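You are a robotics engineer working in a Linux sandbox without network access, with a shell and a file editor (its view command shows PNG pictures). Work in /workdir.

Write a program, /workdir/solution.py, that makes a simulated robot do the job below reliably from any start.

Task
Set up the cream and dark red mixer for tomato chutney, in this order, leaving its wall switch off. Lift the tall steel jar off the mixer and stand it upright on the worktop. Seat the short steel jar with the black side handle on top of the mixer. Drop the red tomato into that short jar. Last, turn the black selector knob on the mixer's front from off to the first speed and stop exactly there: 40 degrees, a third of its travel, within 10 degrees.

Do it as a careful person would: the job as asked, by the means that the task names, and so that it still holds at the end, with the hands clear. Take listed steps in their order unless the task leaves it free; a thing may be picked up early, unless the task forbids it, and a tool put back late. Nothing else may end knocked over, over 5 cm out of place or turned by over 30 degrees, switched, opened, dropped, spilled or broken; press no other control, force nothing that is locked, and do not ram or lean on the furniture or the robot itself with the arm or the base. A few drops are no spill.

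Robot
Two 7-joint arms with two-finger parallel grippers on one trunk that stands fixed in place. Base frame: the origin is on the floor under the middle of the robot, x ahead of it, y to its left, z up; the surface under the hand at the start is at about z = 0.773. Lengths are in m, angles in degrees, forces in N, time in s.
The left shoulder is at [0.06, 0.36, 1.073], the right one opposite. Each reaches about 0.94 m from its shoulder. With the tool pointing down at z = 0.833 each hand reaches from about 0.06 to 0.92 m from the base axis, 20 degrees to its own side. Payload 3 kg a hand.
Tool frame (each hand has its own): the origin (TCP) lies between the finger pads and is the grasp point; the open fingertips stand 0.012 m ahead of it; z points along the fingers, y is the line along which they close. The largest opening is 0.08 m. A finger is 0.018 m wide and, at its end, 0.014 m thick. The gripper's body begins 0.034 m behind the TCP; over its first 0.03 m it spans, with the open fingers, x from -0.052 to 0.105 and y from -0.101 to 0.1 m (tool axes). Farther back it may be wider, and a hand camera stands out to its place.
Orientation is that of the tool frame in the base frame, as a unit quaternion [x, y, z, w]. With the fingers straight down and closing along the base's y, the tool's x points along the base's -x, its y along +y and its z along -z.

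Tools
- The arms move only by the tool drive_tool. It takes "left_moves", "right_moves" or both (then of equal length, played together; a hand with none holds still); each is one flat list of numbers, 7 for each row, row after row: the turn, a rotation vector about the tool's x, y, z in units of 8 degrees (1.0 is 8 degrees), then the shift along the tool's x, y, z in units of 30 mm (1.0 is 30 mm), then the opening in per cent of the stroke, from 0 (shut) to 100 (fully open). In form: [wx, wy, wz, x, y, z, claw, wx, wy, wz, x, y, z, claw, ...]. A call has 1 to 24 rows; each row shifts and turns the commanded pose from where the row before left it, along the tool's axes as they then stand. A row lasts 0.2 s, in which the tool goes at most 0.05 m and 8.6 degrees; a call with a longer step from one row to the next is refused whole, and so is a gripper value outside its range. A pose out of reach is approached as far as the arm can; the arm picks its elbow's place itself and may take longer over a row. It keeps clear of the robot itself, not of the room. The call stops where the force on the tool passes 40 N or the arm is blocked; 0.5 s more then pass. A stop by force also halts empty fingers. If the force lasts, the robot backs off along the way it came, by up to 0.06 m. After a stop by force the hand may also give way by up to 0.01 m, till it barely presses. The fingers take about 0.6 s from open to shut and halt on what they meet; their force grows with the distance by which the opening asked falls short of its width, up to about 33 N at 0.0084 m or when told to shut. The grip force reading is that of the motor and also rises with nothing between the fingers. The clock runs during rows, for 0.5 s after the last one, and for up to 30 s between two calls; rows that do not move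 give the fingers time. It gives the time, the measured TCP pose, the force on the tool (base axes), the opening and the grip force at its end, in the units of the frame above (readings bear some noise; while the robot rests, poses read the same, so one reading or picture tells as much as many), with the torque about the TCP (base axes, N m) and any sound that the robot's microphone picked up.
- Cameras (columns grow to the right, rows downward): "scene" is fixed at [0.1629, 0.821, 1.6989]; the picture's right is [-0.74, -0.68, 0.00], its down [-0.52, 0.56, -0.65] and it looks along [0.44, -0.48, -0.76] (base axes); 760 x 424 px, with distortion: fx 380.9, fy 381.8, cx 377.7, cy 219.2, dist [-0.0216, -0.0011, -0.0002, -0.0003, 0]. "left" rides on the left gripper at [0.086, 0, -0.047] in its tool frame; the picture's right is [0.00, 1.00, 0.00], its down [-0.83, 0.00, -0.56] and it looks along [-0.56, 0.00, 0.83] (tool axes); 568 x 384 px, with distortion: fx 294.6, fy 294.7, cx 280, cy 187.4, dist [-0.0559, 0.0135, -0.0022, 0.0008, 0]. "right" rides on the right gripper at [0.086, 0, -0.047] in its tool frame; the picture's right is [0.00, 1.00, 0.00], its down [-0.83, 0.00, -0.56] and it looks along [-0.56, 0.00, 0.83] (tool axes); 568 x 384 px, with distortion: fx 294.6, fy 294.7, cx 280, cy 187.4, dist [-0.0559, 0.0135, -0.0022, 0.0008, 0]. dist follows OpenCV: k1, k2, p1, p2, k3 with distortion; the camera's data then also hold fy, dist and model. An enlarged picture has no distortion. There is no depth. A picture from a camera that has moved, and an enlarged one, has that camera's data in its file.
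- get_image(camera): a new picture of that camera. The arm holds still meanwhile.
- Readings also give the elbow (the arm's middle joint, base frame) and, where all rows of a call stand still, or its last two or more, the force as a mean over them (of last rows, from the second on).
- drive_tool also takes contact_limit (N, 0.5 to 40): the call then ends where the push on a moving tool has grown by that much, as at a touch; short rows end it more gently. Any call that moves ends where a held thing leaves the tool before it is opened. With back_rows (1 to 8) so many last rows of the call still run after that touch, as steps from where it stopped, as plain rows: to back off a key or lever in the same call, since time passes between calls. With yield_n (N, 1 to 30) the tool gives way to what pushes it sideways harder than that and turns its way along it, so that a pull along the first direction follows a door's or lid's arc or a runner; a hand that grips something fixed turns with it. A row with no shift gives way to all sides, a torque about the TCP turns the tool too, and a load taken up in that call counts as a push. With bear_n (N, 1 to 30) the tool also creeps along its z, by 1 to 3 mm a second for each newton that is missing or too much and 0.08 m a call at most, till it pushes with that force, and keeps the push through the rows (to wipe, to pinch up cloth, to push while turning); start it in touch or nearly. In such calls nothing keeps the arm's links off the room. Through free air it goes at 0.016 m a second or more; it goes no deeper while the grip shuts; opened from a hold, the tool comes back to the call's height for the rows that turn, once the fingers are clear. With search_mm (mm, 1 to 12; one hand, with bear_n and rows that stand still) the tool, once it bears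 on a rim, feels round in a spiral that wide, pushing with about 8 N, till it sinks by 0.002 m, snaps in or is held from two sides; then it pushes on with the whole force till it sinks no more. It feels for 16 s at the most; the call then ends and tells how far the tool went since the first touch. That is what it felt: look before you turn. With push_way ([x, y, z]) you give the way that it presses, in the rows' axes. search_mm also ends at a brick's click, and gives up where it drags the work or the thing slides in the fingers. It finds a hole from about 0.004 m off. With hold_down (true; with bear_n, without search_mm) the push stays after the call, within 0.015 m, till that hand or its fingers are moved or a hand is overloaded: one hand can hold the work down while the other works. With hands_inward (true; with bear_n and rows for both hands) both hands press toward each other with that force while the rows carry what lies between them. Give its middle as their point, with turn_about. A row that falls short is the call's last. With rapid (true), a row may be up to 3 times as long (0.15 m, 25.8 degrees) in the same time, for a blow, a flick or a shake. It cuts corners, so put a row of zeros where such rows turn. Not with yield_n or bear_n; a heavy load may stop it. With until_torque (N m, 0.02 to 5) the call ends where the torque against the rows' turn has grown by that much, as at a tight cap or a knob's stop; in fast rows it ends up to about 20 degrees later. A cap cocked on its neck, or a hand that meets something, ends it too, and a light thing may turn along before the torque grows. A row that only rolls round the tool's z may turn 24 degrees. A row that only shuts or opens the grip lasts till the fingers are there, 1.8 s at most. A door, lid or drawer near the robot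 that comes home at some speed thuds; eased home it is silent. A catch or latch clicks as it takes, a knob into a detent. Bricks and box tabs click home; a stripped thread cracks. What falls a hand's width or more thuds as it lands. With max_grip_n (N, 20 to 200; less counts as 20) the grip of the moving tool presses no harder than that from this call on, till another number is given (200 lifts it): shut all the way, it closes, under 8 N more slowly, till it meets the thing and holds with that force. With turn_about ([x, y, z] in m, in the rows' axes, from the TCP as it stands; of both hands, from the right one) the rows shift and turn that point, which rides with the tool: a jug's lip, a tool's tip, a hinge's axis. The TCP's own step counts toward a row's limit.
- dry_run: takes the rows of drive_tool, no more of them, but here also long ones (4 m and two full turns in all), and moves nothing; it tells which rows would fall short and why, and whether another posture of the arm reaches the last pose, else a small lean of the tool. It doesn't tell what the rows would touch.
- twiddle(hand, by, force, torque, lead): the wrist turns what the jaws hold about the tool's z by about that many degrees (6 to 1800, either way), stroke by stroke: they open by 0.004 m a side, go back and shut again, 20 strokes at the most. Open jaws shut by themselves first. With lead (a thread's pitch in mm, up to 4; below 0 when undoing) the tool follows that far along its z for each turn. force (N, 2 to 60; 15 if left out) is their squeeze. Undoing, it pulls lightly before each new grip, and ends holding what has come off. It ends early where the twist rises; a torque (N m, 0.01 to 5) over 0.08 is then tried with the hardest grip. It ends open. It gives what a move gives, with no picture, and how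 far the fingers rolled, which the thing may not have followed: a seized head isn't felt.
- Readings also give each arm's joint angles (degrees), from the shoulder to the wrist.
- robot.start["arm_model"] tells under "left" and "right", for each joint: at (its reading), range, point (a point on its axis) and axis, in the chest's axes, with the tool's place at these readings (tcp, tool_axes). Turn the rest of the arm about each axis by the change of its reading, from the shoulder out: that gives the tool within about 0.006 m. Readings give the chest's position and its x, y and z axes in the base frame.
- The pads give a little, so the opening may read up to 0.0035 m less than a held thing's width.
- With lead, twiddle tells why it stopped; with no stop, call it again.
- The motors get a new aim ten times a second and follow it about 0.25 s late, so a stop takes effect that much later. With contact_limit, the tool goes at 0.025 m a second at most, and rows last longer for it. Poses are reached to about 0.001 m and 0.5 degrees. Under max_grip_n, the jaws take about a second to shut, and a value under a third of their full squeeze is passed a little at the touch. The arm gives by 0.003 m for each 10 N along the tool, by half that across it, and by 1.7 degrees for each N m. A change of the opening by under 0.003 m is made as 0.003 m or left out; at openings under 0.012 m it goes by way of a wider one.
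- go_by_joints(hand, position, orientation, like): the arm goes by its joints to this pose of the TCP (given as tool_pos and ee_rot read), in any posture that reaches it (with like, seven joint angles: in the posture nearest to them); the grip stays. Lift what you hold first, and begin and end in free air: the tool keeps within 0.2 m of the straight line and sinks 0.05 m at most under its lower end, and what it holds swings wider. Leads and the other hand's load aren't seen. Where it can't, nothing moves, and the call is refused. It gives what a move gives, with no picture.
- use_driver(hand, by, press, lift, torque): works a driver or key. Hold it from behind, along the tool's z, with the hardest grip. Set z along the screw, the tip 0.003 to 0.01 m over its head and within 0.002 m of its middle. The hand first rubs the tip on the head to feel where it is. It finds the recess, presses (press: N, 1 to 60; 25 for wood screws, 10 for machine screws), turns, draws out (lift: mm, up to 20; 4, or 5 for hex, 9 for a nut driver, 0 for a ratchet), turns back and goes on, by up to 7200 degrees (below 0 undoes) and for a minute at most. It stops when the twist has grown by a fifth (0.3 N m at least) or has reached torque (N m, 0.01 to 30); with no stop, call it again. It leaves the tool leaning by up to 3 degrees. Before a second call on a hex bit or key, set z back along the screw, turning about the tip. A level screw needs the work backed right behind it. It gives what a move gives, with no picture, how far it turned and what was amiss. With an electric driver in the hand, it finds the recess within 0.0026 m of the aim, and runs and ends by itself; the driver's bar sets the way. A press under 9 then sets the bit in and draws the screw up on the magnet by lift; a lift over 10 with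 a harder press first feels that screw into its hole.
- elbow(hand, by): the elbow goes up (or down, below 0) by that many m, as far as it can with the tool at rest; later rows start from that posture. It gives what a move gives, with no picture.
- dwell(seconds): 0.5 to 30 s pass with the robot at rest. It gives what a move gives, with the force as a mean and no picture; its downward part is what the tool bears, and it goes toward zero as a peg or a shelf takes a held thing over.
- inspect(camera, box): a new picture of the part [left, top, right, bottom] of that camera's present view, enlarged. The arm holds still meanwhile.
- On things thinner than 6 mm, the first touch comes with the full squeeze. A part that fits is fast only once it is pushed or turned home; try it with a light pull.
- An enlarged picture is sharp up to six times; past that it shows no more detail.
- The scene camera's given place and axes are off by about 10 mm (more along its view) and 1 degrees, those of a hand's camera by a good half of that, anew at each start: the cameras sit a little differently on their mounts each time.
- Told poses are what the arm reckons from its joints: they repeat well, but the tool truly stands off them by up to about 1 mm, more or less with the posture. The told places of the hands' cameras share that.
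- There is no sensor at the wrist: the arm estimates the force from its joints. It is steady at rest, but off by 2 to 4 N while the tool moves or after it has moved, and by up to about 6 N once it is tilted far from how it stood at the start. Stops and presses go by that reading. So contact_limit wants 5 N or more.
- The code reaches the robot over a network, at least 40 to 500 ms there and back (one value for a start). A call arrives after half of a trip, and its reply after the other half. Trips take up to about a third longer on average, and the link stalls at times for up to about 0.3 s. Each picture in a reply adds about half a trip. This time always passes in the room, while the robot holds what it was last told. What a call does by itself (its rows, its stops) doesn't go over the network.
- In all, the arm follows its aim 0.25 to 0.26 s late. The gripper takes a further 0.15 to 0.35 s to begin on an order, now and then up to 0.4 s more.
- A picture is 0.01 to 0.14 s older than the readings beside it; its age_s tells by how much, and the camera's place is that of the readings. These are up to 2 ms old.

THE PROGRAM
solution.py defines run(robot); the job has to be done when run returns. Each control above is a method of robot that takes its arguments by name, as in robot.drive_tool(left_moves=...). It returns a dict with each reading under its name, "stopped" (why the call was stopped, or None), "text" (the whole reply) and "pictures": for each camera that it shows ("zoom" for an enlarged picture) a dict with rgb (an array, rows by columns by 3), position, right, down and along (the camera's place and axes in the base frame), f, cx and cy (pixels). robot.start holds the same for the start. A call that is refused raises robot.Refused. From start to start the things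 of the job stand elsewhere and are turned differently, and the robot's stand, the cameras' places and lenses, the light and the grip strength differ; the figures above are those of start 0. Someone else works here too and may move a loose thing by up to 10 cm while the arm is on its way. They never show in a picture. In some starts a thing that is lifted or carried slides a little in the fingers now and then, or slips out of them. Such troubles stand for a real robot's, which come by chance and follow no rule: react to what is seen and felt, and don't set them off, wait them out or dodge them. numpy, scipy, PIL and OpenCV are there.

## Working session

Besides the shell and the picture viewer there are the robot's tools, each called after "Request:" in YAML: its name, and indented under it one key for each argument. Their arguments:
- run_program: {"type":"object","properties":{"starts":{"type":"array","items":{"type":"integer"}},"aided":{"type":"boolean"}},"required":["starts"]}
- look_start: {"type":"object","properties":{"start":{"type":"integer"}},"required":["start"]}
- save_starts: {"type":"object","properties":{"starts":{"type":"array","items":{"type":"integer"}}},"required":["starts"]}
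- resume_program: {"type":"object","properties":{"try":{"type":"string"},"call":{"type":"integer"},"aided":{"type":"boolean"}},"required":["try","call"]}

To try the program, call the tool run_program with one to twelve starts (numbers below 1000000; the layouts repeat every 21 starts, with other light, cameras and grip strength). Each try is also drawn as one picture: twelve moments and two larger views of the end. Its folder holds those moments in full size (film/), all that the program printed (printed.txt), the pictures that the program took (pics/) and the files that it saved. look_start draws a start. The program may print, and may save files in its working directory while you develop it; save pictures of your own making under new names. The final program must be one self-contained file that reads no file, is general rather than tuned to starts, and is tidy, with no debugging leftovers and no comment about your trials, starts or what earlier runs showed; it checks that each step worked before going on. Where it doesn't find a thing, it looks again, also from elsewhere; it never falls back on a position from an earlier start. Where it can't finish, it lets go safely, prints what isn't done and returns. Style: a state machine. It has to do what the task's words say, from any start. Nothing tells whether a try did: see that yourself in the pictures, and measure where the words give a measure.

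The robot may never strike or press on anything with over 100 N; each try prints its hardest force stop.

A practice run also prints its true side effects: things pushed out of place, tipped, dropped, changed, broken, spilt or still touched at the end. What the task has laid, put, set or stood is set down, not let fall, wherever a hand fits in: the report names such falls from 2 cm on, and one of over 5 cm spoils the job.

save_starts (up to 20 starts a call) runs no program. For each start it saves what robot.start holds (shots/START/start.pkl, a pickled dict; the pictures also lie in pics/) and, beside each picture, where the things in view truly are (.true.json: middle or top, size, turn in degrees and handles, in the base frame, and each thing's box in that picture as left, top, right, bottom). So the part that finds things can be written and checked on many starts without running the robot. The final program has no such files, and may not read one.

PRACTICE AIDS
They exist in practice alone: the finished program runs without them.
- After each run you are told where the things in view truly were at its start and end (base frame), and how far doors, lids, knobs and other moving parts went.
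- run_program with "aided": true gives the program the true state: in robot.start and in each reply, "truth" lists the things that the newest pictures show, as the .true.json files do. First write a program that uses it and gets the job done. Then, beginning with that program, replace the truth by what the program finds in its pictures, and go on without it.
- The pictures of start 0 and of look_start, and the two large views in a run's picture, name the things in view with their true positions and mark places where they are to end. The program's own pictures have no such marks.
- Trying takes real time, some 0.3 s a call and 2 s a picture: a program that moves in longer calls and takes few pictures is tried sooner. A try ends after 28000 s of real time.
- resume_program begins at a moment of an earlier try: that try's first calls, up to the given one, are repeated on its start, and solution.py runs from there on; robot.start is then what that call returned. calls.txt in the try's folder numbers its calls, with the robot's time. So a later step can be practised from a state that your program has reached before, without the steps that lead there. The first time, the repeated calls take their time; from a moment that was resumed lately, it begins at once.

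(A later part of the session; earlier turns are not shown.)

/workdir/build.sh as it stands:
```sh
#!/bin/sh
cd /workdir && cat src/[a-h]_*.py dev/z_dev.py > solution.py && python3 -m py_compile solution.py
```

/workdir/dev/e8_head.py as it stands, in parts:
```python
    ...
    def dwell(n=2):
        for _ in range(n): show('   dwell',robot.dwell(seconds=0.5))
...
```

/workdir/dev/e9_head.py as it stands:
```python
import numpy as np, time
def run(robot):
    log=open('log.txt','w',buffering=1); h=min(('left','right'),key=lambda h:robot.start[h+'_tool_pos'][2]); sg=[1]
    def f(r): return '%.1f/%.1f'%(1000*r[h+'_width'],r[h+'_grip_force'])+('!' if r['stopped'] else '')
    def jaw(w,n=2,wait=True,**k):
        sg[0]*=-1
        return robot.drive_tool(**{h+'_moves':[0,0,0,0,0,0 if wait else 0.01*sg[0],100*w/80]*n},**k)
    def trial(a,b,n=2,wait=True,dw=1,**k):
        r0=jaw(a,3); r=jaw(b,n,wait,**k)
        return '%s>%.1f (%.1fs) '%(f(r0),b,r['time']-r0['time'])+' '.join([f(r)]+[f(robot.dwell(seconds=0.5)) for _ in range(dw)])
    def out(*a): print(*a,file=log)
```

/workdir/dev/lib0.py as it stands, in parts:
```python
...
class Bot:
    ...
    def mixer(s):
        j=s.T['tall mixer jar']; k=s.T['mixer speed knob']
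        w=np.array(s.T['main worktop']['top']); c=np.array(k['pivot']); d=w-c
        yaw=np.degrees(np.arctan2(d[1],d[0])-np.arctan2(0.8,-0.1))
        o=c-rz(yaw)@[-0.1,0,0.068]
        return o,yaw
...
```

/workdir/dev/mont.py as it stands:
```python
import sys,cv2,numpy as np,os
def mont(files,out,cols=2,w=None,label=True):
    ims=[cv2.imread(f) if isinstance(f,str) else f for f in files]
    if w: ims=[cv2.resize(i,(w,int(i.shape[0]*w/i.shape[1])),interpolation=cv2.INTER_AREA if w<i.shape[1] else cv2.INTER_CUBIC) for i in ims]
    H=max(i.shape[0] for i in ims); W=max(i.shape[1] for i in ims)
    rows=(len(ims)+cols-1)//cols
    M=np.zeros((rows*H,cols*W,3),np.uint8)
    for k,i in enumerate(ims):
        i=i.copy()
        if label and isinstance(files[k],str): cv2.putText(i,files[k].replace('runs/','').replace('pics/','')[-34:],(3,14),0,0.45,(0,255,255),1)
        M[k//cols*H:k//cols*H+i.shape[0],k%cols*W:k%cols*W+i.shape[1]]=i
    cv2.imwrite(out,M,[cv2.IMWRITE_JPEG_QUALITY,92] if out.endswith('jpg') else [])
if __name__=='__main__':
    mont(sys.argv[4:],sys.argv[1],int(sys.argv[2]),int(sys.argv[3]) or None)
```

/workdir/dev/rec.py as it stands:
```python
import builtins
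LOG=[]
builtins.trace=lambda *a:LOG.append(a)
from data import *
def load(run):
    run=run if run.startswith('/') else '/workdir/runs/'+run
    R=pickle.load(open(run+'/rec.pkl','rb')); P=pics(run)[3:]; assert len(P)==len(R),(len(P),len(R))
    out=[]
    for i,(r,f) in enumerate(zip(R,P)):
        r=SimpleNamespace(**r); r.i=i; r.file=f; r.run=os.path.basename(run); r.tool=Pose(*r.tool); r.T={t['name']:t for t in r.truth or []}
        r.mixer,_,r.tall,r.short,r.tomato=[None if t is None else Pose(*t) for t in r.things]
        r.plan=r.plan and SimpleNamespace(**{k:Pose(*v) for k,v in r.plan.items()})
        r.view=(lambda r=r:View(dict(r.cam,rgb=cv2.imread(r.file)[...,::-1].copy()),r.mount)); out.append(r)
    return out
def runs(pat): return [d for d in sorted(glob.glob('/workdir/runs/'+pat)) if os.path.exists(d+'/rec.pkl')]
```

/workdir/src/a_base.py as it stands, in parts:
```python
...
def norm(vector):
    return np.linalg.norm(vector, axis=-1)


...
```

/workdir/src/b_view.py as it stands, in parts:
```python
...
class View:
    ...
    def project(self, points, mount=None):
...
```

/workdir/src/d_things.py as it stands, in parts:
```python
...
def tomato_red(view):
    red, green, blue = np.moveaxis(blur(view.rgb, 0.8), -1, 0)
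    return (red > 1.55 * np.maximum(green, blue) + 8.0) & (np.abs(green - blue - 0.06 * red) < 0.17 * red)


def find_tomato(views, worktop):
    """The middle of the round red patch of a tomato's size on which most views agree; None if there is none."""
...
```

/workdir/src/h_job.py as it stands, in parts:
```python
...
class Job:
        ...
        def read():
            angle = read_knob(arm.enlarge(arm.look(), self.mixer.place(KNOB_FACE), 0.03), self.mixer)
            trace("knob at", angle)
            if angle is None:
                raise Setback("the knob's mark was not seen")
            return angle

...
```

```bash
cd /workdir && cat runs/036*/log.txt
```

```text
dwell 1.299999999999983
0 50(1.4s) 50.4/0.4 50.4/0.9 | 49(1.6s) 49.6/2.0 49.6/1.3 | 48(1.4s) 48.8/3.5 48.8/3.4 | 47(1.6s) 48.0/4.6 48.0/5.1 | 46(1.5s) 47.2/6.8 47.2/7.3
1.5 52(1.5s) 52.0/1.1 52.0/0.1 | 51(1.6s) 51.2/1.0 51.2/1.6 | 50(1.5s) 50.8/2.1 50.8/2.1 | 49(1.6s) 50.0/4.4 50.0/3.6 | 48(1.5s) 49.6/5.8 49.6/5.5 | 47(1.5s) 48.8/7.0 48.8/8.6
0 52(1.5s) 52.0/0.1 52.0/0.7 | 51(1.4s) 51.2/2.0 51.2/1.5 | 50(1.4s) 50.8/2.6 50.8/2.5 | 49(1.4s) 50.0/4.0 50.0/3.9 | 48(1.6s) 49.6/5.0 49.6/5.3 | 47(1.3s) 48.8/7.7 48.8/8.1
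1.5 51(1.5s) 51.2/1.2 51.2/1.3 | 50(1.5s) 50.8/2.4 50.8/2.4 | 49(1.5s) 49.6/3.6 49.6/4.2 | 48(1.5s) 49.2/5.8 49.2/5.1 | 47(1.6s) 48.8/6.2 48.8/6.4 | 46(1.7s) 48.4/11.0 48.4/9.0
0 54(1.3s) 54.0/0.7 54.0/0.7 | 53(1.2s) 53.6/1.4 53.2/0.8 | 52(1.3s) 52.8/2.9 52.8/1.9 | 51(1.3s) 51.6/4.1 51.6/4.0 | 50(1.4s) 51.2/5.2 51.2/5.3 | 49(1.9s) 50.4/8.1 50.4/8.0
```

```bash
cd /workdir && (cat dev/e9_head.py; cat <<'EOF'
    def rows(*rs,**k): return robot.drive_tool(**{h+'_moves':[x for wz,dz,w in rs for x in (0,0,wz/8,0,0,dz/30,w/0.8)]},**k)
    ts=[rows((0,0,80))['time'] for _ in range(8)]; out('idle row',np.diff(ts).round(1))
    for dz,n,a in ((0,1,80),(1.5,1,80),(0,1,80),(1.5,1,62),(0,1,62)):
        line=[]
        for b in np.arange(55,40,-1.0):
            r0=rows((0,-dz,a),(0,0,a),(0,0,a)); r=rows(*[(0,dz,b)]*n); r2=rows((0,-0.5,b),(0,0,b),(0,0.5,b),(0,0,b))
            if max(r[h+'_grip_force'],r2[h+'_grip_force'])>0.7 or r2['stopped']: line.append('%g(%.1fs) %s %s'%(b,r['time']-r0['time'],f(r),f(r2) if abs(r[h+'_width']-r2[h+'_width'])>0.0005 else ''))
            if r2[h+'_grip_force']>7: break
        out(dz,n,a,' | '.join(line))
        rows(*[(7,0,b)]*5); rows((0,0,80),(0,0,80)); rows(*[(-7,0,80)]*5)
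EOF
) > solution.py
```

```text
(no output)
```

Request:
resume_program:
  try: "033_start12"
  call: 137

```text
start 12: the program ran to its end; ended at 663 s after 248 calls; force stops 0; side effects: ripe tomato broken; picture: runs/037_start12/film.png
truly, at the start (base frame, m): tall mixer jar middle [0.919, -0.123, 1.022], turned 4.0 degrees; main worktop top [0.644, 0.661, 0.777], turned 4.0 degrees; small mixer jar middle [0.517, 0.0, 0.829], turned -146.0 degrees; mixer jar seat top [0.894, -0.125, 0.937], turned 4.0 degrees; ripe tomato middle [0.472, -0.138, 0.795], turned 94.0 degrees; mixer speed knob middle [0.783, -0.132, 0.845], turned to 0.0 degrees (shut 0.0, open 120.0); tall mixer jar lid middle [0.894, -0.125, 1.128], turned 4.0 degrees; puri press lid middle [0.682, 0.335, 0.901], turned to 110.0 degrees (shut 0.0, open 110.0); pressure cooker lid middle [0.66, -0.487, 1.072], turned 154.0 degrees; kadhi ladle middle [0.99, 0.322, 1.251], turned -86.0 degrees; pressure cooker middle [0.671, -0.492, 0.974], turned 154.0 degrees; flour sieve middle [0.981, 0.439, 1.307], turned -86.0 degrees; brass pestle middle [0.766, 0.168, 0.864], turned 4.0 degrees; brass mortar middle [0.654, 0.191, 0.82], turned 4.0 degrees; mixer grinder middle [0.894, -0.125, 0.868], turned -86.0 degrees
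truly, at the end (base frame, m): tall mixer jar middle [0.43, 0.178, 0.862], turned 44.0 degrees; main worktop top [0.644, 0.661, 0.777], turned 4.0 degrees; small mixer jar middle [0.869, -0.128, 0.989], turned -169.0 degrees; mixer jar seat top [0.894, -0.125, 0.937], turned 4.0 degrees; ripe tomato middle [0.474, -0.14, 0.795], turned 61.0 degrees; mixer speed knob middle [0.783, -0.132, 0.845], turned to 0.0 degrees (shut 0.0, open 120.0); top ladle drawer middle [0.512, -0.149, 0.623], slid to 0.0 (shut 0.0, open 0.43); tall mixer jar lid middle [0.412, 0.161, 0.968], turned 44.0 degrees; brass mortar middle [0.654, 0.191, 0.82], turned 4.0 degrees; peppercorn cup middle [0.834, 0.052, 0.815], turned 9.0 degrees; mixer grinder middle [0.894, -0.125, 0.868], turned -86.0 degrees; brass pestle middle [0.766, 0.168, 0.864], turned 4.0 degrees
truly, parts that move: mixer speed knob turns from 0 (shut) to 120 (open) degrees: 0 at the start, 0 to 0 on the way, 0 at the end; puri press lid turns from 0 (shut) to 110 (open) degrees: 110 at the start, 110 to 110 on the way, 110 at the end; mixer wall switch turns from -11 (shut) to 11 (open) degrees: -11 at the start, -11 to -11 on the way, -11 at the end; top ladle drawer slides from 0 (shut) to 430 (open) mm: 0 at the start, 0 to 0 on the way, 0 at the end
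```

Request:
resume_program:
  try: "033_start11"
  call: 267

```text
start 11: the program ran to its end; ended at 687 s after 158 calls; force stops 0; side effects: none; picture: runs/038_start11/film.png
truly, at the start (base frame, m): tall mixer jar middle [0.908, -0.376, 1.012], turned 2.0 degrees; main worktop top [0.653, 0.414, 0.767], turned 2.0 degrees; small mixer jar middle [0.539, -0.416, 0.82], turned 129.0 degrees; mixer jar seat top [0.884, -0.377, 0.927], turned 2.0 degrees; ripe tomato middle [0.386, -0.273, 0.785], turned 144.0 degrees; mixer speed knob middle [0.772, -0.382, 0.835], turned to 0.0 degrees (shut 0.0, open 120.0); puri press lid middle [0.683, 0.088, 0.891], turned to 110.0 degrees (shut 0.0, open 110.0); kadhi ladle middle [0.99, 0.067, 1.242], turned -88.0 degrees; flour sieve middle [0.984, 0.184, 1.297], turned -88.0 degrees; brass mortar middle [0.651, -0.056, 0.81], turned 2.0 degrees; brass pestle middle [0.762, -0.082, 0.854], turned 2.0 degrees
truly, at the end (base frame, m): tall mixer jar middle [0.537, -0.154, 0.852], turned -17.0 degrees; main worktop top [0.653, 0.414, 0.767], turned 2.0 degrees; small mixer jar middle [0.864, -0.389, 0.98], turned -147.0 degrees; mixer jar seat top [0.884, -0.377, 0.927], turned 2.0 degrees; ripe tomato middle [0.385, -0.274, 0.785], turned -26.0 degrees; mixer speed knob middle [0.772, -0.382, 0.835], turned to 0.0 degrees (shut 0.0, open 120.0); top ladle drawer middle [0.425, -0.395, 0.613], slid to 0.076 (shut 0.0, open 0.43); serving spoon middle [0.462, -0.307, 0.573], turned 0.0 degrees; tall mixer jar lid middle [0.513, -0.147, 0.958], turned -17.0 degrees; steel ladle middle [0.455, -0.22, 0.575], turned 2.0 degrees; steel ladle middle [0.462, -0.394, 0.575], turned 1.0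 degrees; serving spoon middle [0.47, -0.479, 0.573], turned 2.0 degrees; brass mortar middle [0.651, -0.056, 0.81], turned 2.0 degrees; small mixer jar lid middle [0.465, 0.107, 0.788], turned 2.0 degrees; brass pestle middle [0.762, -0.082, 0.854], turned 2.0 degrees; peppercorn cup middle [0.828, -0.199, 0.805], turned 8.0 degrees
truly, parts that move: mixer speed knob turns from 0 (shut) to 120 (open) degrees: 0 at the start, 0 to 0 on the way, 0 at the end; puri press lid turns from 0 (shut) to 110 (open) degrees: 110 at the start, 110 to 110 on the way, 110 at the end; mixer wall switch turns from -11 (shut) to 11 (open) degrees: -11 at the start, -11 to -11 on the way, -11 at the end; coconut scraper crank turns from 0 (shut) to 360 (open) degrees: -0.4 at the start, -0.4 to -0.4 on the way, -0.4 at the end; top ladle drawer slides from 0 (shut) to 430 (open) mm: 76 at the start, 76 to 76 on the way, 76 at the end; large burner knob turns from 0 (shut) to 160 (open) degrees: 0 at the start, 0 to 0 on the way, 0 at the end
```

Request:
resume_program:
  try: "033_start9"
  call: 113

```text
start 9: the program ran to its end; ended at 502 s after 188 calls; force stops 0; side effects: ripe tomato broken; picture: runs/039_start9/film.png
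truly, at the start (base frame, m): tall mixer jar middle [0.86, 0.08, 1.029], turned 5.0 degrees; main worktop top [0.563, 0.856, 0.783], turned 5.0 degrees; small mixer jar middle [0.581, 0.22, 0.836], turned 135.0 degrees; mixer jar seat top [0.836, 0.078, 0.943], turned 5.0 degrees; ripe tomato middle [0.398, 0.306, 0.801], turned 40.0 degrees; mixer speed knob middle [0.725, 0.067, 0.851], turned to 0.0 degrees (shut 0.0, open 120.0); tall mixer jar lid middle [0.836, 0.078, 1.135], turned 5.0 degrees; puri press lid middle [0.61, 0.532, 0.907], turned to 110.0 degrees (shut 0.0, open 110.0); pressure cooker lid middle [0.612, -0.291, 1.079], turned 155.0 degrees
truly, at the end (base frame, m): tall mixer jar middle [0.407, 0.144, 0.869], turned 21.0 degrees; main worktop top [0.563, 0.856, 0.783], turned 5.0 degrees; small mixer jar middle [0.851, 0.093, 0.996], turned 45.0 degrees; mixer jar seat top [0.836, 0.078, 0.943], turned 5.0 degrees; ripe tomato middle [0.382, 0.303, 0.801], turned -112.0 degrees; mixer speed knob middle [0.725, 0.067, 0.851], turned to 0.0 degrees (shut 0.0, open 120.0); brass mortar middle [0.586, 0.386, 0.826], turned 5.0 degrees; tall mixer jar lid middle [0.384, 0.135, 0.975], turned 21.0 degrees; small mixer jar lid middle [0.392, 0.539, 0.804], turned 5.0 degrees; brass pestle middle [0.699, 0.366, 0.871], turned 5.0 degrees; top ladle drawer middle [0.454, 0.043, 0.629], slid to 0.0 (shut 0.0, open 0.43); puri press lid middle [0.61, 0.532, 0.907], turned to 110.0 degrees (shut 0.0, open 110.0); peeled chikoo middle [0.697, 0.503, 0.807], turned 2.0 degrees; small steel bowl middle [0.706, 0.509, 0.799], turned 93.0 degrees; peppercorn cup middle [0.77, 0.252, 0.821], turned 11.0 degrees; pressure cooker lid middle [0.612, -0.291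, 1.079], turned 155.0 degrees
truly, parts that move: mixer speed knob turns from 0 (shut) to 120 (open) degrees: 0 at the start, 0 to 0 on the way, 0 at the end; puri press lid turns from 0 (shut) to 110 (open) degrees: 110 at the start, 110 to 110 on the way, 110 at the end; large burner knob turns from 0 (shut) to 160 (open) degrees: 0 at the start, 0 to 0 on the way, 0 at the end; mixer wall switch turns from -11 (shut) to 11 (open) degrees: -11 at the start, -11 to -11 on the way, -11 at the end; top ladle drawer slides from 0 (shut) to 430 (open) mm: 0 at the start, 0 to 0 on the way, 0 at the end; coconut scraper crank turns from 0 (shut) to 360 (open) degrees: -0.4 at the start, -0.4 to -0.4 on the way, -0.4 at the end
```

```bash
cd /workdir && cat runs/03[789]*/log.txt
```

```text
idle row [1.  1.  1.  0.9 1.  1.  0.9]
0 1 80 52(1.3s) 51.9/1.2  | 51(1.4s) 51.3/1.8  | 50(1.5s) 50.2/3.8  | 49(1.8s) 44.1/14.8! 48.7/0.1 | 47(1.3s) 47.3/0.9  | 46(1.7s) 46.1/4.1  | 45(1.8s) 42.9/24.7! 44.9/0.0 | 44(1.7s) 42.9/3.4  | 43(1.6s) 42.9/4.1!  | 42(1.4s) 42.9/3.8  | 41(1.8s) 37.7/20.7! 41.2/0.5
1.5 1 80 44(1.5s) 44.1/1.0  | 43(1.5s) 41.8/3.7  | 42(1.4s) 42.6/1.8  | 41(1.7s) 38.0/21.1! 41.2/0.7
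0 1 80 41(1.6s) 37.7/21.0! 41.2/1.0
1.5 1 62 42(1.4s) 38.3/18.6 42.0/1.1 | 41(1.5s) 37.7/20.7! 41.5/0.5
0 1 62 41(1.5s) 41.2/0.7 
idle row [0.8 0.9 0.8 0.8 0.9 0.8 0.9]
0 1 80 50(1.3s) 50.2/1.3  | 49(1.4s) 49.6/2.1  | 48(1.2s) 48.7/4.2  | 47(1.2s) 48.4/5.3  | 46(2.0s) 47.6/8.3 
1.5 1 80 52(1.4s) 51.9/1.0  | 51(1.4s) 51.3/1.4  | 50(1.3s) 50.8/3.0  | 49(1.3s) 49.9/4.9  | 48(1.4s) 49.6/5.1  | 47(1.4s) 49.0/8.2 
0 1 80 50(1.4s) 50.5/1.3  | 49(1.2s) 49.9/2.8  | 48(1.3s) 49.0/4.4  | 47(1.2s) 48.7/5.3  | 46(1.8s) 47.8/9.7 
1.5 1 62 54(1.3s) 54.5/1.0  | 53(1.6s) 52.8/3.7!  | 52(1.4s) 53.1/3.8  | 51(1.3s) 51.9/7.2  | 50(1.3s) 51.6/8.2 
0 1 62 51(1.3s) 51.3/1.4  | 50(1.5s) 49.9/3.9!  | 49(1.2s) 49.9/3.4  | 48(1.3s) 49.3/4.9  | 47(2.0s) 48.7/6.4  | 46(2.0s) 48.1/9.2 
idle row [0.9 0.9 1.  0.8 1.  0.8 0.9]
0 1 80 54(1.5s) 54.2/1.6!  | 53(1.2s) 53.6/2.4  | 52(1.4s) 52.8/3.4  | 51(1.4s) 52.2/5.6  | 50(1.5s) 51.8/6.8  | 49(1.3s) 51.4/9.0 
1.5 1 80 51(1.4s) 51.4/1.2  | 50(1.4s) 50.8/2.8  | 49(1.4s) 49.7/4.8  | 48(1.5s) 49.3/6.1  | 47(1.4s) 49.0/7.4 
0 1 80 50(1.4s) 50.0/0.9  | 49(1.4s) 49.3/1.3  | 48(1.3s) 48.6/2.9  | 47(1.3s) 47.9/4.6  | 46(1.5s) 47.6/5.5  | 45(1.3s) 46.9/8.7 
1.5 1 62 51(1.3s) 51.4/1.8  | 50(1.4s) 45.1/18.3! 50.0/0.1 | 48(1.4s) 46.9/4.2  | 47(1.5s) 47.6/2.7  | 46(1.5s) 46.9/5.1  | 45(1.4s) 46.5/5.6  | 44(1.5s) 46.2/6.8  | 43(1.4s) 45.8/10.9 
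0 1 62 48(1.1s) 48.3/1.1  | 47(1.6s) 42.3/19.7! 47.3/0.0 | 44(1.5s) 42.7/4.1  | 43(1.4s) 43.4/2.8  | 42(2.1s) 42.7/3.0!  | 41(1.3s) 42.3/5.7 
```

```bash
cd /workdir && (cat dev/e9_head.py; cat <<'EOF'
    def rows(*rs,**k): return robot.drive_tool(**{h+'_moves':[x for wz,dz,w in rs for x in (0,0,wz/8,0,0,dz/30,w/0.8)]},**k)
    for k in range(7):
        line=[]
        for b in (45,44,45,44,43,45):
            r0=rows((0,0,72),(0,0,72)); r=rows(*[(0,0,b)]*2); r2=rows((0,-0.5,b),(0,0,b),(0,0.5,b),(0,0,b))
            line.append('%g(%.1fs) %s %s'%(b,r['time']-r0['time'],f(r),f(r2) if abs(r[h+'_width']-r2[h+'_width'])>0.0005 else ''))
        out(' | '.join(line))
        rows(*[(5.5,0,b)]*5); rows((0,0,80),(0,0,80)); rows(*[(-5.5,0,80)]*5)
EOF
) > solution.py
cat > dev/t_wid.py <<'EOF'
from rec import *
import re
for d in runs('03[13]*'):
    R=load(d); txt=open(d+'/log.txt').read()
    for part in txt.split('STATE take_tomato')[1:]:
        part=part.split('STATE')[0]
        sq=np.array([[float(x) for x in l.split()[1:]] for l in part.split('\n') if l.startswith('squeeze')])
        ids=[int(x) for x in re.findall(r'pic (\d+)',part)]
        if not len(sq): continue
        out=[]
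        for i in ids:
            r=R[i]; v=r.view(); m=find_tomato([v],r.mixer.origin[2])
            mask=ndimage.binary_opening(ndimage.binary_fill_holes(tomato_red(v)),iterations=2)
            lab,_=ndimage.label(mask); p=v.project(m).astype(int); ys,xs=np.nonzero(lab==lab[p[1],p[0]])
            rays=v.rays(np.c_[xs,ys].astype(float)); tr=np.array(r.T['ripe tomato']['centre'])
            out.append('%.1f (%.1f)'%(1000*norm(m-v.at)*np.ptp(rays@r.tool.axes[:,1]),1000*norm(tr-v.at)*np.ptp(rays@r.tool.axes[:,1])))
        t=sq[(sq[:,2]>0.8)&(sq[:,2]<9)]
        print(r.run,*out,'contact',(1000*t[:,1]+t[:,2]/1.8).round(1), 'tilt',r.T['ripe tomato']['tilt'])
EOF
cd dev; sed -i 's#^exec(open.*solution.py.*$#&#' data.py; head -12 data.py
```

```text
import sys,glob,json,os,pickle; sys.path.insert(0,'/workdir/dev')
from kin import layout
from mont import mont
for _f in sorted(glob.glob('/workdir/src/[a-z]_*.py')): exec(compile(open(_f).read(),_f,'exec'))
np.set_printoptions(precision=4,suppress=True,linewidth=200)
def pic(f):
    d=json.load(open(f[:-4]+'.json')); d['rgb']=cv2.imread(f)[...,::-1].copy(); return d
def pics(run): return sorted(glob.glob(run+'/pics/*.png'))
def startof(run): return int(run.rstrip('/').split('start')[-1])
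SURVEYS=sorted(glob.glob('/workdir/runs/00[78]_*'))
def draw(view,sets,k=2):
    im=cv2.resize(np.clip(view.rgb,0,255).astype(np.uint8)[...,::-1],None,fx=k,fy=k,interpolation=cv2.INTER_CUBIC)
```

Request:
resume_program:
  try: "033_start12"
  call: 137

```text
start 12: the program ran to its end; ended at 521 s after 147 calls; force stops 0; side effects: ripe tomato broken; picture: runs/040_start12/film.png
truly, at the start (base frame, m): tall mixer jar middle [0.919, -0.123, 1.022], turned 4.0 degrees; main worktop top [0.644, 0.661, 0.777], turned 4.0 degrees; small mixer jar middle [0.517, 0.0, 0.829], turned -146.0 degrees; mixer jar seat top [0.894, -0.125, 0.937], turned 4.0 degrees; ripe tomato middle [0.472, -0.138, 0.795], turned 94.0 degrees; mixer speed knob middle [0.783, -0.132, 0.845], turned to 0.0 degrees (shut 0.0, open 120.0); tall mixer jar lid middle [0.894, -0.125, 1.128], turned 4.0 degrees; puri press lid middle [0.682, 0.335, 0.901], turned to 110.0 degrees (shut 0.0, open 110.0); pressure cooker lid middle [0.66, -0.487, 1.072], turned 154.0 degrees; kadhi ladle middle [0.99, 0.322, 1.251], turned -86.0 degrees; pressure cooker middle [0.671, -0.492, 0.974], turned 154.0 degrees; flour sieve middle [0.981, 0.439, 1.307], turned -86.0 degrees; brass pestle middle [0.766, 0.168, 0.864], turned 4.0 degrees; brass mortar middle [0.654, 0.191, 0.82], turned 4.0 degrees; mixer grinder middle [0.894, -0.125, 0.868], turned -86.0 degrees
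truly, at the end (base frame, m): tall mixer jar middle [0.43, 0.178, 0.862], turned 44.0 degrees; main worktop top [0.644, 0.661, 0.777], turned 4.0 degrees; small mixer jar middle [0.869, -0.128, 0.989], turned -169.0 degrees; ripe tomato middle [0.472, -0.139, 0.795], turned 78.0 degrees; mixer speed knob middle [0.783, -0.132, 0.845], turned to 0.0 degrees (shut 0.0, open 120.0); top ladle drawer middle [0.512, -0.149, 0.623], slid to 0.0 (shut 0.0, open 0.43); tall mixer jar lid middle [0.412, 0.161, 0.968], turned 44.0 degrees; brass mortar middle [0.654, 0.191, 0.82], turned 4.0 degrees; peppercorn cup middle [0.834, 0.052, 0.815], turned 9.0 degrees; mixer grinder middle [0.894, -0.125, 0.868], turned -86.0 degrees; brass pestle middle [0.766, 0.168, 0.864], turned 4.0 degrees
truly, parts that move: mixer speed knob turns from 0 (shut) to 120 (open) degrees: 0 at the start, 0 to 0 on the way, 0 at the end; puri press lid turns from 0 (shut) to 110 (open) degrees: 110 at the start, 110 to 110 on the way, 110 at the end; top ladle drawer slides from 0 (shut) to 430 (open) mm: 0 at the start, 0 to 0 on the way, 0 at the end
```

```bash
cd /workdir && cat runs/040*/log.txt; ./build.sh; cd dev; python t_wid.py
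```

```text
45(2.2s) 46.7/11.4  | 44(2.5s) 45.5/8.4  | 45(1.6s) 46.4/5.6  | 44(2.2s) 45.5/8.3  | 43(2.1s) 45.2/10.7  | 45(1.4s) 45.5/12.3 41.2/17.5!
45(1.4s) 45.2/0.1  | 44(1.8s) 42.9/4.0  | 45(1.5s) 45.2/0.5  | 44(1.9s) 42.9/3.8  | 43(1.6s) 39.4/19.6! 43.2/0.7 | 45(1.5s) 45.2/0.0 
45(1.8s) 44.9/0.1  | 44(1.5s) 44.1/0.0  | 45(1.6s) 44.9/0.1  | 44(1.5s) 44.1/0.0  | 43(1.5s) 43.2/0.0  | 45(1.6s) 45.2/0.0 
45(1.7s) 44.9/0.0  | 44(1.5s) 44.1/0.0  | 45(1.6s) 44.9/0.0  | 44(1.6s) 44.1/0.0  | 43(1.8s) 43.2/0.2  | 45(1.6s) 45.2/0.0 
45(1.5s) 44.9/0.1  | 44(1.5s) 44.1/0.1  | 45(1.6s) 44.9/0.1  | 44(1.6s) 44.1/0.0  | 43(1.6s) 43.2/0.7  | 45(1.6s) 45.2/0.1 
45(1.6s) 44.9/0.0  | 44(1.6s) 44.1/0.1  | 45(1.5s) 44.9/0.1  | 44(1.5s) 44.1/0.0  | 43(1.7s) 43.2/0.3  | 45(1.8s) 45.2/0.0 
45(1.6s) 44.9/0.1  | 44(1.7s) 44.1/0.2  | 45(1.8s) 44.9/0.1  | 44(1.5s) 44.1/0.0  | 43(1.7s) 43.2/0.6  | 45(1.4s) 45.2/0.1 
031_start0 52.1 (52.8) 51.1 (51.6) contact [52.5 52.3 52.7] tilt 22
031_start2 54.2 (54.6) 53.7 (54.3) contact [52.1 52.9] tilt 22
031_start3 52.7 (53.3) 51.8 (52.8) contact [51.8 52.2] tilt 22
031_start3 50.1 (49.0) 50.5 (48.6) contact [48.9 48.6 49.6] tilt 166
031_start5 54.4 (55.2) 54.3 (55.6) contact [56.5] tilt 22
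031_start6 53.6 (54.1) 52.8 (53.3) contact [52.9 52.9 53.6] tilt 22
031_start7 53.7 (54.2) 53.3 (54.4) contact [51.9 52.1] tilt 22
031_start7 54.0 (54.4) 53.0 (53.9) contact [51.7 51.9] tilt 22
031_start7 54.0 (54.4) 53.5 (54.4) contact [51.2 51.7 52.8] tilt 22
031_start8 54.0 (54.1) 54.4 (54.5) contact [] tilt 22
031_start8 51.6 (51.6) 51.0 (51.1) contact [50.5 50.6] tilt 22
031_start8 54.4 (54.5) 54.1 (54.2) contact [53.3] tilt 22
031_start9 52.9 (53.7) 51.1 (53.0) contact [] tilt 22
031_start9 49.1 (49.9) 47.2 (49.4) contact [49.9 49.7 50.1] tilt 22
033_start10 53.9 (54.0) 54.2 (54.4) contact [51.9 52.  52.5] tilt 22
033_start11 52.7 (53.0) 52.6 (52.9) contact [51.1 50.5 50.7] tilt 22
033_start11 49.1 (49.3) 48.8 (49.1) contact [47.  47.2 47.2] tilt 22
033_start12 52.9 (53.4) 51.9 (52.8) contact [51.9] tilt 22
033_start13 54.7 (55.1) 54.8 (55.3) contact [51.6 51.5 51.2 51.8] tilt 22
033_start14 52.1 (52.3) 51.7 (52.0) contact [50.5] tilt 22
033_start16 53.8 (54.3) 53.9 (54.7) contact [52.  51.7 51.8 51.4 51.4] tilt 22
033_start17 51.9 (52.1) 51.6 (51.8) contact [51.  50.3 50.2] tilt 22
033_start17 49.3 (49.5) 48.7 (48.9) contact [47.1] tilt 22
033_start9 55.5 (55.9) 55.3 (55.9) contact [55.5 55.1 55. ] tilt 22
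```

```bash
cd /workdir && (cat dev/e9_head.py; cat <<'EOF'
    def rows(*rs,**k): return robot.drive_tool(**{h+'_moves':[x for wz,dz,w in rs for x in (0,0,wz/8,0,0,dz/30,w/0.8)]},**k)
    rows(*[(0,-10,80)]*4)
    for dz in (0,1.5,5,10):
        ts=[]
        for _ in range(4):
            r0=rows((0,dz,80),(0,0,80),(0,0,80)); r=rows((0,-dz,47)); ts.append('%.1f %s'%(r['time']-r0['time'],f(r)))
        out(dz,ts)
    for b in (52,51,50,49,48,47,49,48,50,49,48):
        rows((0,0,80),(0,0,80)); rows((0,0,b),(0,0,b)); line=[]
        rows(*[(0,4,b)]*4)
        for _ in range(6):
            r=rows(*[(0,2,b)]*2); line.append(f(r)+' z%.0f'%r[h+'_force'][2])
        out(b,' | '.join(line))
        rows((0,0,80),(0,0,80)); rows(*[(0,-10,80)]*4)
    rows(*[(0,10,80)]*4); line=[]
    for b in (51,50,49,48,47,46)*3:
        r0=rows((0,0,80),(0,-10,80),(0,0,80)); r=rows((0,10,b)); r2=rows((0,-0.5,b),(0,0,b),(0,0.5,b),(0,0,b))
        line.append('%g(%.1fs) %s %s'%(b,r['time']-r0['time'],f(r),f(r2) if abs(r[h+'_width']-r2[h+'_width'])>0.0005 else ''))
    out(' | '.join(line))
EOF
) > solution.py
```

```text
(no output)
```

Request:
resume_program:
  try: "033_start12"
  call: 137

```text
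start 12: the program ran to its end; ended at 584 s after 209 calls; force stops 0; side effects: ripe tomato broken; ripe tomato is still touched; picture: runs/041_start12/film.png
truly, at the start (base frame, m): tall mixer jar middle [0.919, -0.123, 1.022], turned 4.0 degrees; main worktop top [0.644, 0.661, 0.777], turned 4.0 degrees; small mixer jar middle [0.517, 0.0, 0.829], turned -146.0 degrees; mixer jar seat top [0.894, -0.125, 0.937], turned 4.0 degrees; ripe tomato middle [0.472, -0.138, 0.795], turned 94.0 degrees; mixer speed knob middle [0.783, -0.132, 0.845], turned to 0.0 degrees (shut 0.0, open 120.0); tall mixer jar lid middle [0.894, -0.125, 1.128], turned 4.0 degrees; puri press lid middle [0.682, 0.335, 0.901], turned to 110.0 degrees (shut 0.0, open 110.0); pressure cooker lid middle [0.66, -0.487, 1.072], turned 154.0 degrees; kadhi ladle middle [0.99, 0.322, 1.251], turned -86.0 degrees; pressure cooker middle [0.671, -0.492, 0.974], turned 154.0 degrees; flour sieve middle [0.981, 0.439, 1.307], turned -86.0 degrees; brass pestle middle [0.766, 0.168, 0.864], turned 4.0 degrees; brass mortar middle [0.654, 0.191, 0.82], turned 4.0 degrees; mixer grinder middle [0.894, -0.125, 0.868], turned -86.0 degrees
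truly, at the end (base frame, m): tall mixer jar middle [0.43, 0.178, 0.862], turned 44.0 degrees; main worktop top [0.644, 0.661, 0.777], turned 4.0 degrees; small mixer jar middle [0.869, -0.128, 0.989], turned -169.0 degrees; ripe tomato middle [0.462, -0.139, 0.795], turned 103.0 degrees; mixer speed knob middle [0.783, -0.132, 0.845], turned to 0.0 degrees (shut 0.0, open 120.0); top ladle drawer middle [0.512, -0.149, 0.623], slid to 0.0 (shut 0.0, open 0.43); tall mixer jar lid middle [0.412, 0.161, 0.968], turned 44.0 degrees; brass mortar middle [0.654, 0.191, 0.82], turned 4.0 degrees; peppercorn cup middle [0.834, 0.052, 0.815], turned 9.0 degrees; mixer grinder middle [0.894, -0.125, 0.868], turned -86.0 degrees; brass pestle middle [0.766, 0.168, 0.864], turned 4.0 degrees
truly, parts that move: mixer speed knob turns from 0 (shut) to 120 (open) degrees: 0 at the start, 0 to 0 on the way, 0 at the end; puri press lid turns from 0 (shut) to 110 (open) degrees: 110 at the start, 110 to 110 on the way, 110 at the end; top ladle drawer slides from 0 (shut) to 430 (open) mm: 0 at the start, 0 to 0 on the way, 0 at the end
```

```bash
cd /workdir && cat runs/041*/log.txt
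```

```text
0 ['1.4 47.6/0.0', '1.3 47.6/0.0', '1.4 47.6/0.1', '1.4 47.6/0.0']
1.5 ['1.5 47.6/0.0', '1.5 47.6/0.0', '1.5 47.6/0.1', '1.5 47.6/0.1']
5 ['1.6 47.6/0.0', '1.4 47.6/0.1', '1.4 47.6/0.1', '1.7 47.6/0.1']
10 ['1.5 47.6/0.2', '1.4 47.6/0.0', '1.5 47.6/0.1', '1.4 47.6/0.1']
52 51.6/0.1 z-1 | 51.6/0.1 z-1 | 51.9/0.5 z1 | 51.9/1.1 z1 | 51.9/0.9 z-0 | 51.9/1.0 z0
51 50.8/0.0 z-0 | 50.8/0.0 z0 | 51.3/1.4 z5 | 51.3/2.0 z0 | 51.3/2.4 z2 | 51.3/2.4 z1
50 49.9/0.1 z1 | 50.2/0.4 z2 | 50.2/0.0 z-0 | 50.2/0.3 z-0 | 50.2/0.2 z-0 | 50.2/0.2 z0
49 49.0/0.1 z1 | 49.0/0.0 z0 | 49.0/0.5 z1 | 49.3/0.7 z2 | 49.3/0.7 z2 | 49.3/1.1 z1
48 48.1/0.0 z1 | 48.1/0.1 z0 | 48.4/0.0 z2 | 44.4/18.2 z2 | 47.8/0.3 z-0 | 47.8/0.2 z-0
47 46.7/0.0 z-1 | 46.7/0.0 z-1 | 46.7/0.1 z-1 | 47.0/0.3 z1 | 47.3/1.3 z1 | 47.3/1.0 z1
49 49.0/0.0 z-0 | 49.0/0.0 z-0 | 49.0/0.2 z-1 | 49.0/0.1 z-2 | 49.0/0.0 z-0 | 49.0/0.1 z-0
48 48.1/0.1 z0 | 48.1/0.0 z2 | 48.1/0.0 z1 | 48.1/0.0 z1 | 48.1/0.0 z2 | 48.1/0.1 z1
50 49.9/0.1 z-0 | 49.9/0.0 z0 | 49.9/0.1 z-0 | 49.9/0.0 z0 | 49.9/0.2 z0 | 49.9/0.1 z1
49 49.0/0.0 z0 | 49.0/0.0 z0 | 49.0/0.1 z1 | 49.0/0.0 z0 | 49.0/0.1 z0 | 49.0/0.0 z0
48 48.1/0.1 z-0 | 48.1/0.1 z0 | 48.1/0.1 z-0 | 48.1/0.2 z-1 | 48.1/0.0 z-0 | 48.1/0.2 z-1
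51(1.5s) 51.0/0.1  | 50(1.5s) 49.9/0.0  | 49(1.4s) 49.0/0.1  | 48(1.4s) 48.1/0.1  | 47(1.5s) 47.3/1.3  | 46(1.6s) 42.0/18.0! 45.8/0.2 | 51(1.4s) 51.0/0.0  | 50(1.5s) 49.9/0.0  | 49(1.5s) 49.0/0.1  | 48(1.5s) 48.1/0.0  | 47(1.4s) 47.0/0.1  | 46(1.5s) 46.1/0.1  | 51(1.4s) 51.0/0.1  | 50(1.5s) 49.9/0.1  | 49(1.5s) 49.0/0.1  | 48(1.5s) 48.1/0.0  | 47(1.4s) 47.0/0.1  | 46(1.5s) 46.1/0.0 
```

```bash
cd /workdir && (cat dev/e9_head.py; cat <<'EOF'
    def rows(*rs,**k): return robot.drive_tool(**{h+'_moves':[x for wz,dz,w in rs for x in (0,0,wz/8,0,0,dz/30,w/0.8)]},**k)
    rows(*[(0,-10,80)]*4)
    for b in (52,51,50,49,48,47,49,48,50,49,48,51,50,51):
        rows((0,0,b-6),(0,0,b-6)); rows((0,0,b),(0,0,b)); line=[]
        rows(*[(0,4,b)]*5)
        for _ in range(5):
            r=rows(*[(0,2,b)]*2); line.append(f(r)+' z%.0f'%r[h+'_force'][2])
        out(b,' | '.join(line))
        rows((0,0,80),(0,0,80)); rows(*[(0,-10,80)]*4)
EOF
) > solution.py
```

```text
(no output)
```

Request:
resume_program:
  try: "033_start12"
  call: 137

```text
start 12: the program ran to its end; ended at 480 s after 141 calls; force stops 0; side effects: ripe tomato broken; picture: runs/042_start12/film.png
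truly, at the start (base frame, m): tall mixer jar middle [0.919, -0.123, 1.022], turned 4.0 degrees; main worktop top [0.644, 0.661, 0.777], turned 4.0 degrees; small mixer jar middle [0.517, 0.0, 0.829], turned -146.0 degrees; mixer jar seat top [0.894, -0.125, 0.937], turned 4.0 degrees; ripe tomato middle [0.472, -0.138, 0.795], turned 94.0 degrees; mixer speed knob middle [0.783, -0.132, 0.845], turned to 0.0 degrees (shut 0.0, open 120.0); tall mixer jar lid middle [0.894, -0.125, 1.128], turned 4.0 degrees; puri press lid middle [0.682, 0.335, 0.901], turned to 110.0 degrees (shut 0.0, open 110.0); pressure cooker lid middle [0.66, -0.487, 1.072], turned 154.0 degrees; kadhi ladle middle [0.99, 0.322, 1.251], turned -86.0 degrees; pressure cooker middle [0.671, -0.492, 0.974], turned 154.0 degrees; flour sieve middle [0.981, 0.439, 1.307], turned -86.0 degrees; brass pestle middle [0.766, 0.168, 0.864], turned 4.0 degrees; brass mortar middle [0.654, 0.191, 0.82], turned 4.0 degrees; mixer grinder middle [0.894, -0.125, 0.868], turned -86.0 degrees
truly, at the end (base frame, m): tall mixer jar middle [0.43, 0.178, 0.862], turned 44.0 degrees; main worktop top [0.644, 0.661, 0.777], turned 4.0 degrees; small mixer jar middle [0.869, -0.128, 0.989], turned -169.0 degrees; ripe tomato middle [0.461, -0.139, 0.795], turned 102.0 degrees; mixer speed knob middle [0.783, -0.132, 0.845], turned to 0.0 degrees (shut 0.0, open 120.0); top ladle drawer middle [0.512, -0.149, 0.623], slid to 0.0 (shut 0.0, open 0.43); tall mixer jar lid middle [0.412, 0.161, 0.968], turned 44.0 degrees; brass mortar middle [0.654, 0.191, 0.82], turned 4.0 degrees; peppercorn cup middle [0.834, 0.052, 0.815], turned 9.0 degrees; mixer grinder middle [0.894, -0.125, 0.868], turned -86.0 degrees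; brass pestle middle [0.766, 0.168, 0.864], turned 4.0 degrees
truly, parts that move: mixer speed knob turns from 0 (shut) to 120 (open) degrees: 0 at the start, 0 to 0 on the way, 0 at the end; puri press lid turns from 0 (shut) to 110 (open) degrees: 110 at the start, 110 to 110 on the way, 110 at the end; top ladle drawer slides from 0 (shut) to 430 (open) mm: 0 at the start, 0 to 0 on the way, 0 at the end
```

```bash
cd /workdir && cat runs/042*/log.txt
```

```text
52 51.6/0.0 z-0 | 51.6/0.6 z0 | 51.9/1.4 z0 | 51.9/1.4 z1 | 51.9/1.4 z0
51 50.8/0.0 z-1 | 51.3/1.1 z1 | 51.3/1.9 z0 | 51.3/1.7 z1 | 51.3/1.9 z1
50 50.2/0.1 z-2 | 44.7/13.7 z-2 | 49.9/0.1 z-1 | 49.9/0.2 z-0 | 49.9/0.1 z-1
49 49.0/0.2 z-1 | 49.0/0.1 z-1 | 49.3/1.2 z-0 | 49.3/0.8 z-1 | 49.3/1.4 z-1
48 48.1/0.1 z-0 | 48.1/0.5 z2 | 43.2/14.9 z2 | 48.4/0.1 z1 | 48.4/0.1 z0
47 47.0/0.2 z-1 | 47.0/0.2 z-1 | 47.3/0.7 z-1 | 47.3/1.2 z0 | 47.3/1.3 z1
49 49.0/0.1 z-1 | 49.0/0.1 z-0 | 49.0/0.0 z0 | 49.0/0.1 z0 | 49.0/0.0 z-1
48 48.1/0.1 z-1 | 48.1/0.0 z0 | 48.1/0.0 z1 | 48.1/0.3 z1 | 48.1/0.3 z0
50 49.9/0.0 z-1 | 49.9/0.2 z-0 | 49.9/0.1 z-1 | 49.9/0.1 z-1 | 49.9/0.1 z-0
49 49.0/0.0 z-0 | 49.0/0.0 z-0 | 49.0/0.1 z-0 | 49.0/0.1 z-0 | 49.0/0.0 z0
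48 48.1/0.1 z-1 | 48.1/0.0 z-0 | 48.1/0.1 z0 | 48.1/0.2 z0 | 48.1/0.1 z-1
51 51.0/0.1 z-1 | 51.0/0.1 z-2 | 51.0/0.1 z-1 | 51.0/0.1 z0 | 51.0/0.0 z1
50 49.9/0.0 z0 | 49.9/0.2 z1 | 49.9/0.0 z2 | 49.9/0.0 z2 | 49.9/0.1 z3
51 51.0/0.1 z0 | 51.0/0.0 z0 | 51.0/0.0 z-0 | 51.0/0.1 z1 | 51.0/0.1 z1
```

```bash
cd /workdir && (cat dev/e9_head.py; cat <<'EOF'
    def rows(*rs,**k): return robot.drive_tool(**{h+'_moves':[x for wz,dz,w in rs for x in (0,0,wz/8,0,0,dz/30,w/0.8)]},**k)
    rows((0,0,80)); r=rows((0,0,0),(0,0,0),max_grip_n=20); out('cap shut',f(r),*[f(robot.dwell(seconds=1)) for _ in range(3)])
    rows((0,0,80),max_grip_n=200); r=rows((0,0,0),(0,0,0)); out('full shut',f(r),*[f(robot.dwell(seconds=1)) for _ in range(3)])
    for c in range(50,25,-1):
        rows((0,0,80)); r=rows((0,0,c))
        if r[h+'_grip_force']>0.7: break
    out('contact',c,f(r))
    for cap in (200,20):
      for a in (80,72,c+12,c+5):
        line=[]
        for d in (0,1,2,3,4):
            for _ in range(3):
                r0=rows((0,0,a),(0,0,a)); r=rows((0,0,c-d),max_grip_n=cap)
                line.append('%.1f/%.0f%s'%(1000*r[h+'_width']-c+d,r[h+'_grip_force'],'!' if r['stopped'] else ''))
            line.append('|')
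        out(cap,a,*line)
EOF
) > solution.py
```

```text
(no output)
```

Request:
resume_program:
  try: "033_start12"
  call: 137

```text
start 12: the program ran to its end; ended at 808 s after 288 calls; force stops 0; side effects: ripe tomato broken; ripe tomato is still touched; picture: runs/043_start12/film.png
truly, at the start (base frame, m): tall mixer jar middle [0.919, -0.123, 1.022], turned 4.0 degrees; main worktop top [0.644, 0.661, 0.777], turned 4.0 degrees; small mixer jar middle [0.517, 0.0, 0.829], turned -146.0 degrees; mixer jar seat top [0.894, -0.125, 0.937], turned 4.0 degrees; ripe tomato middle [0.472, -0.138, 0.795], turned 94.0 degrees; mixer speed knob middle [0.783, -0.132, 0.845], turned to 0.0 degrees (shut 0.0, open 120.0); tall mixer jar lid middle [0.894, -0.125, 1.128], turned 4.0 degrees; puri press lid middle [0.682, 0.335, 0.901], turned to 110.0 degrees (shut 0.0, open 110.0); pressure cooker lid middle [0.66, -0.487, 1.072], turned 154.0 degrees; kadhi ladle middle [0.99, 0.322, 1.251], turned -86.0 degrees; pressure cooker middle [0.671, -0.492, 0.974], turned 154.0 degrees; flour sieve middle [0.981, 0.439, 1.307], turned -86.0 degrees; brass pestle middle [0.766, 0.168, 0.864], turned 4.0 degrees; brass mortar middle [0.654, 0.191, 0.82], turned 4.0 degrees; mixer grinder middle [0.894, -0.125, 0.868], turned -86.0 degrees
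truly, at the end (base frame, m): tall mixer jar middle [0.43, 0.178, 0.862], turned 44.0 degrees; main worktop top [0.644, 0.661, 0.777], turned 4.0 degrees; small mixer jar middle [0.869, -0.128, 0.989], turned -169.0 degrees; ripe tomato middle [0.472, -0.14, 0.795], turned 92.0 degrees; mixer speed knob middle [0.783, -0.132, 0.845], turned to 0.0 degrees (shut 0.0, open 120.0); top ladle drawer middle [0.512, -0.149, 0.623], slid to 0.0 (shut 0.0, open 0.43); tall mixer jar lid middle [0.412, 0.161, 0.968], turned 44.0 degrees; brass mortar middle [0.654, 0.191, 0.82], turned 4.0 degrees; peppercorn cup middle [0.834, 0.052, 0.815], turned 9.0 degrees; mixer grinder middle [0.894, -0.125, 0.868], turned -86.0 degrees; brass pestle middle [0.766, 0.168, 0.864], turned 4.0 degrees
truly, parts that move: mixer speed knob turns from 0 (shut) to 120 (open) degrees: 0 at the start, 0 to 0 on the way, 0 at the end; puri press lid turns from 0 (shut) to 110 (open) degrees: 110 at the start, 110 to 110 on the way, 110 at the end; top ladle drawer slides from 0 (shut) to 430 (open) mm: 0 at the start, 0 to 0 on the way, 0 at the end
```

Request:
resume_program:
  try: "033_start9"
  call: 113

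```text
start 9: the program ran to its end; ended at 682 s after 282 calls; force stops 0; side effects: ripe tomato broken; ripe tomato is still touched; picture: runs/044_start9/film.png
truly, at the start (base frame, m): tall mixer jar middle [0.86, 0.08, 1.029], turned 5.0 degrees; main worktop top [0.563, 0.856, 0.783], turned 5.0 degrees; small mixer jar middle [0.581, 0.22, 0.836], turned 135.0 degrees; mixer jar seat top [0.836, 0.078, 0.943], turned 5.0 degrees; ripe tomato middle [0.398, 0.306, 0.801], turned 40.0 degrees; mixer speed knob middle [0.725, 0.067, 0.851], turned to 0.0 degrees (shut 0.0, open 120.0); tall mixer jar lid middle [0.836, 0.078, 1.135], turned 5.0 degrees; puri press lid middle [0.61, 0.532, 0.907], turned to 110.0 degrees (shut 0.0, open 110.0); pressure cooker lid middle [0.612, -0.291, 1.079], turned 155.0 degrees
truly, at the end (base frame, m): tall mixer jar middle [0.407, 0.144, 0.869], turned 21.0 degrees; main worktop top [0.563, 0.856, 0.783], turned 5.0 degrees; small mixer jar middle [0.851, 0.093, 0.996], turned 45.0 degrees; mixer jar seat top [0.836, 0.078, 0.943], turned 5.0 degrees; ripe tomato middle [0.397, 0.305, 0.801], turned 33.0 degrees; mixer speed knob middle [0.725, 0.067, 0.851], turned to 0.0 degrees (shut 0.0, open 120.0); brass mortar middle [0.586, 0.386, 0.826], turned 5.0 degrees; tall mixer jar lid middle [0.384, 0.135, 0.975], turned 21.0 degrees; small mixer jar lid middle [0.392, 0.539, 0.804], turned 5.0 degrees; brass pestle middle [0.699, 0.366, 0.871], turned 5.0 degrees; top ladle drawer middle [0.454, 0.043, 0.629], slid to 0.0 (shut 0.0, open 0.43); puri press lid middle [0.61, 0.532, 0.907], turned to 110.0 degrees (shut 0.0, open 110.0); small steel bowl middle [0.706, 0.509, 0.799],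 turned 93.0 degrees; peppercorn cup middle [0.77, 0.252, 0.821], turned 11.0 degrees; pressure cooker lid middle [0.612, -0.291, 1.079], turned 155.0 degrees; puri press middle [0.601, 0.664, 0.816], turned -175.0 degrees
truly, parts that move: mixer speed knob turns from 0 (shut) to 120 (open) degrees: 0 at the start, 0 to 0 on the way, 0 at the end; puri press lid turns from 0 (shut) to 110 (open) degrees: 110 at the start, 110 to 110 on the way, 110 at the end; top ladle drawer slides from 0 (shut) to 430 (open) mm: 0 at the start, 0 to 0 on the way, 0 at the end
```

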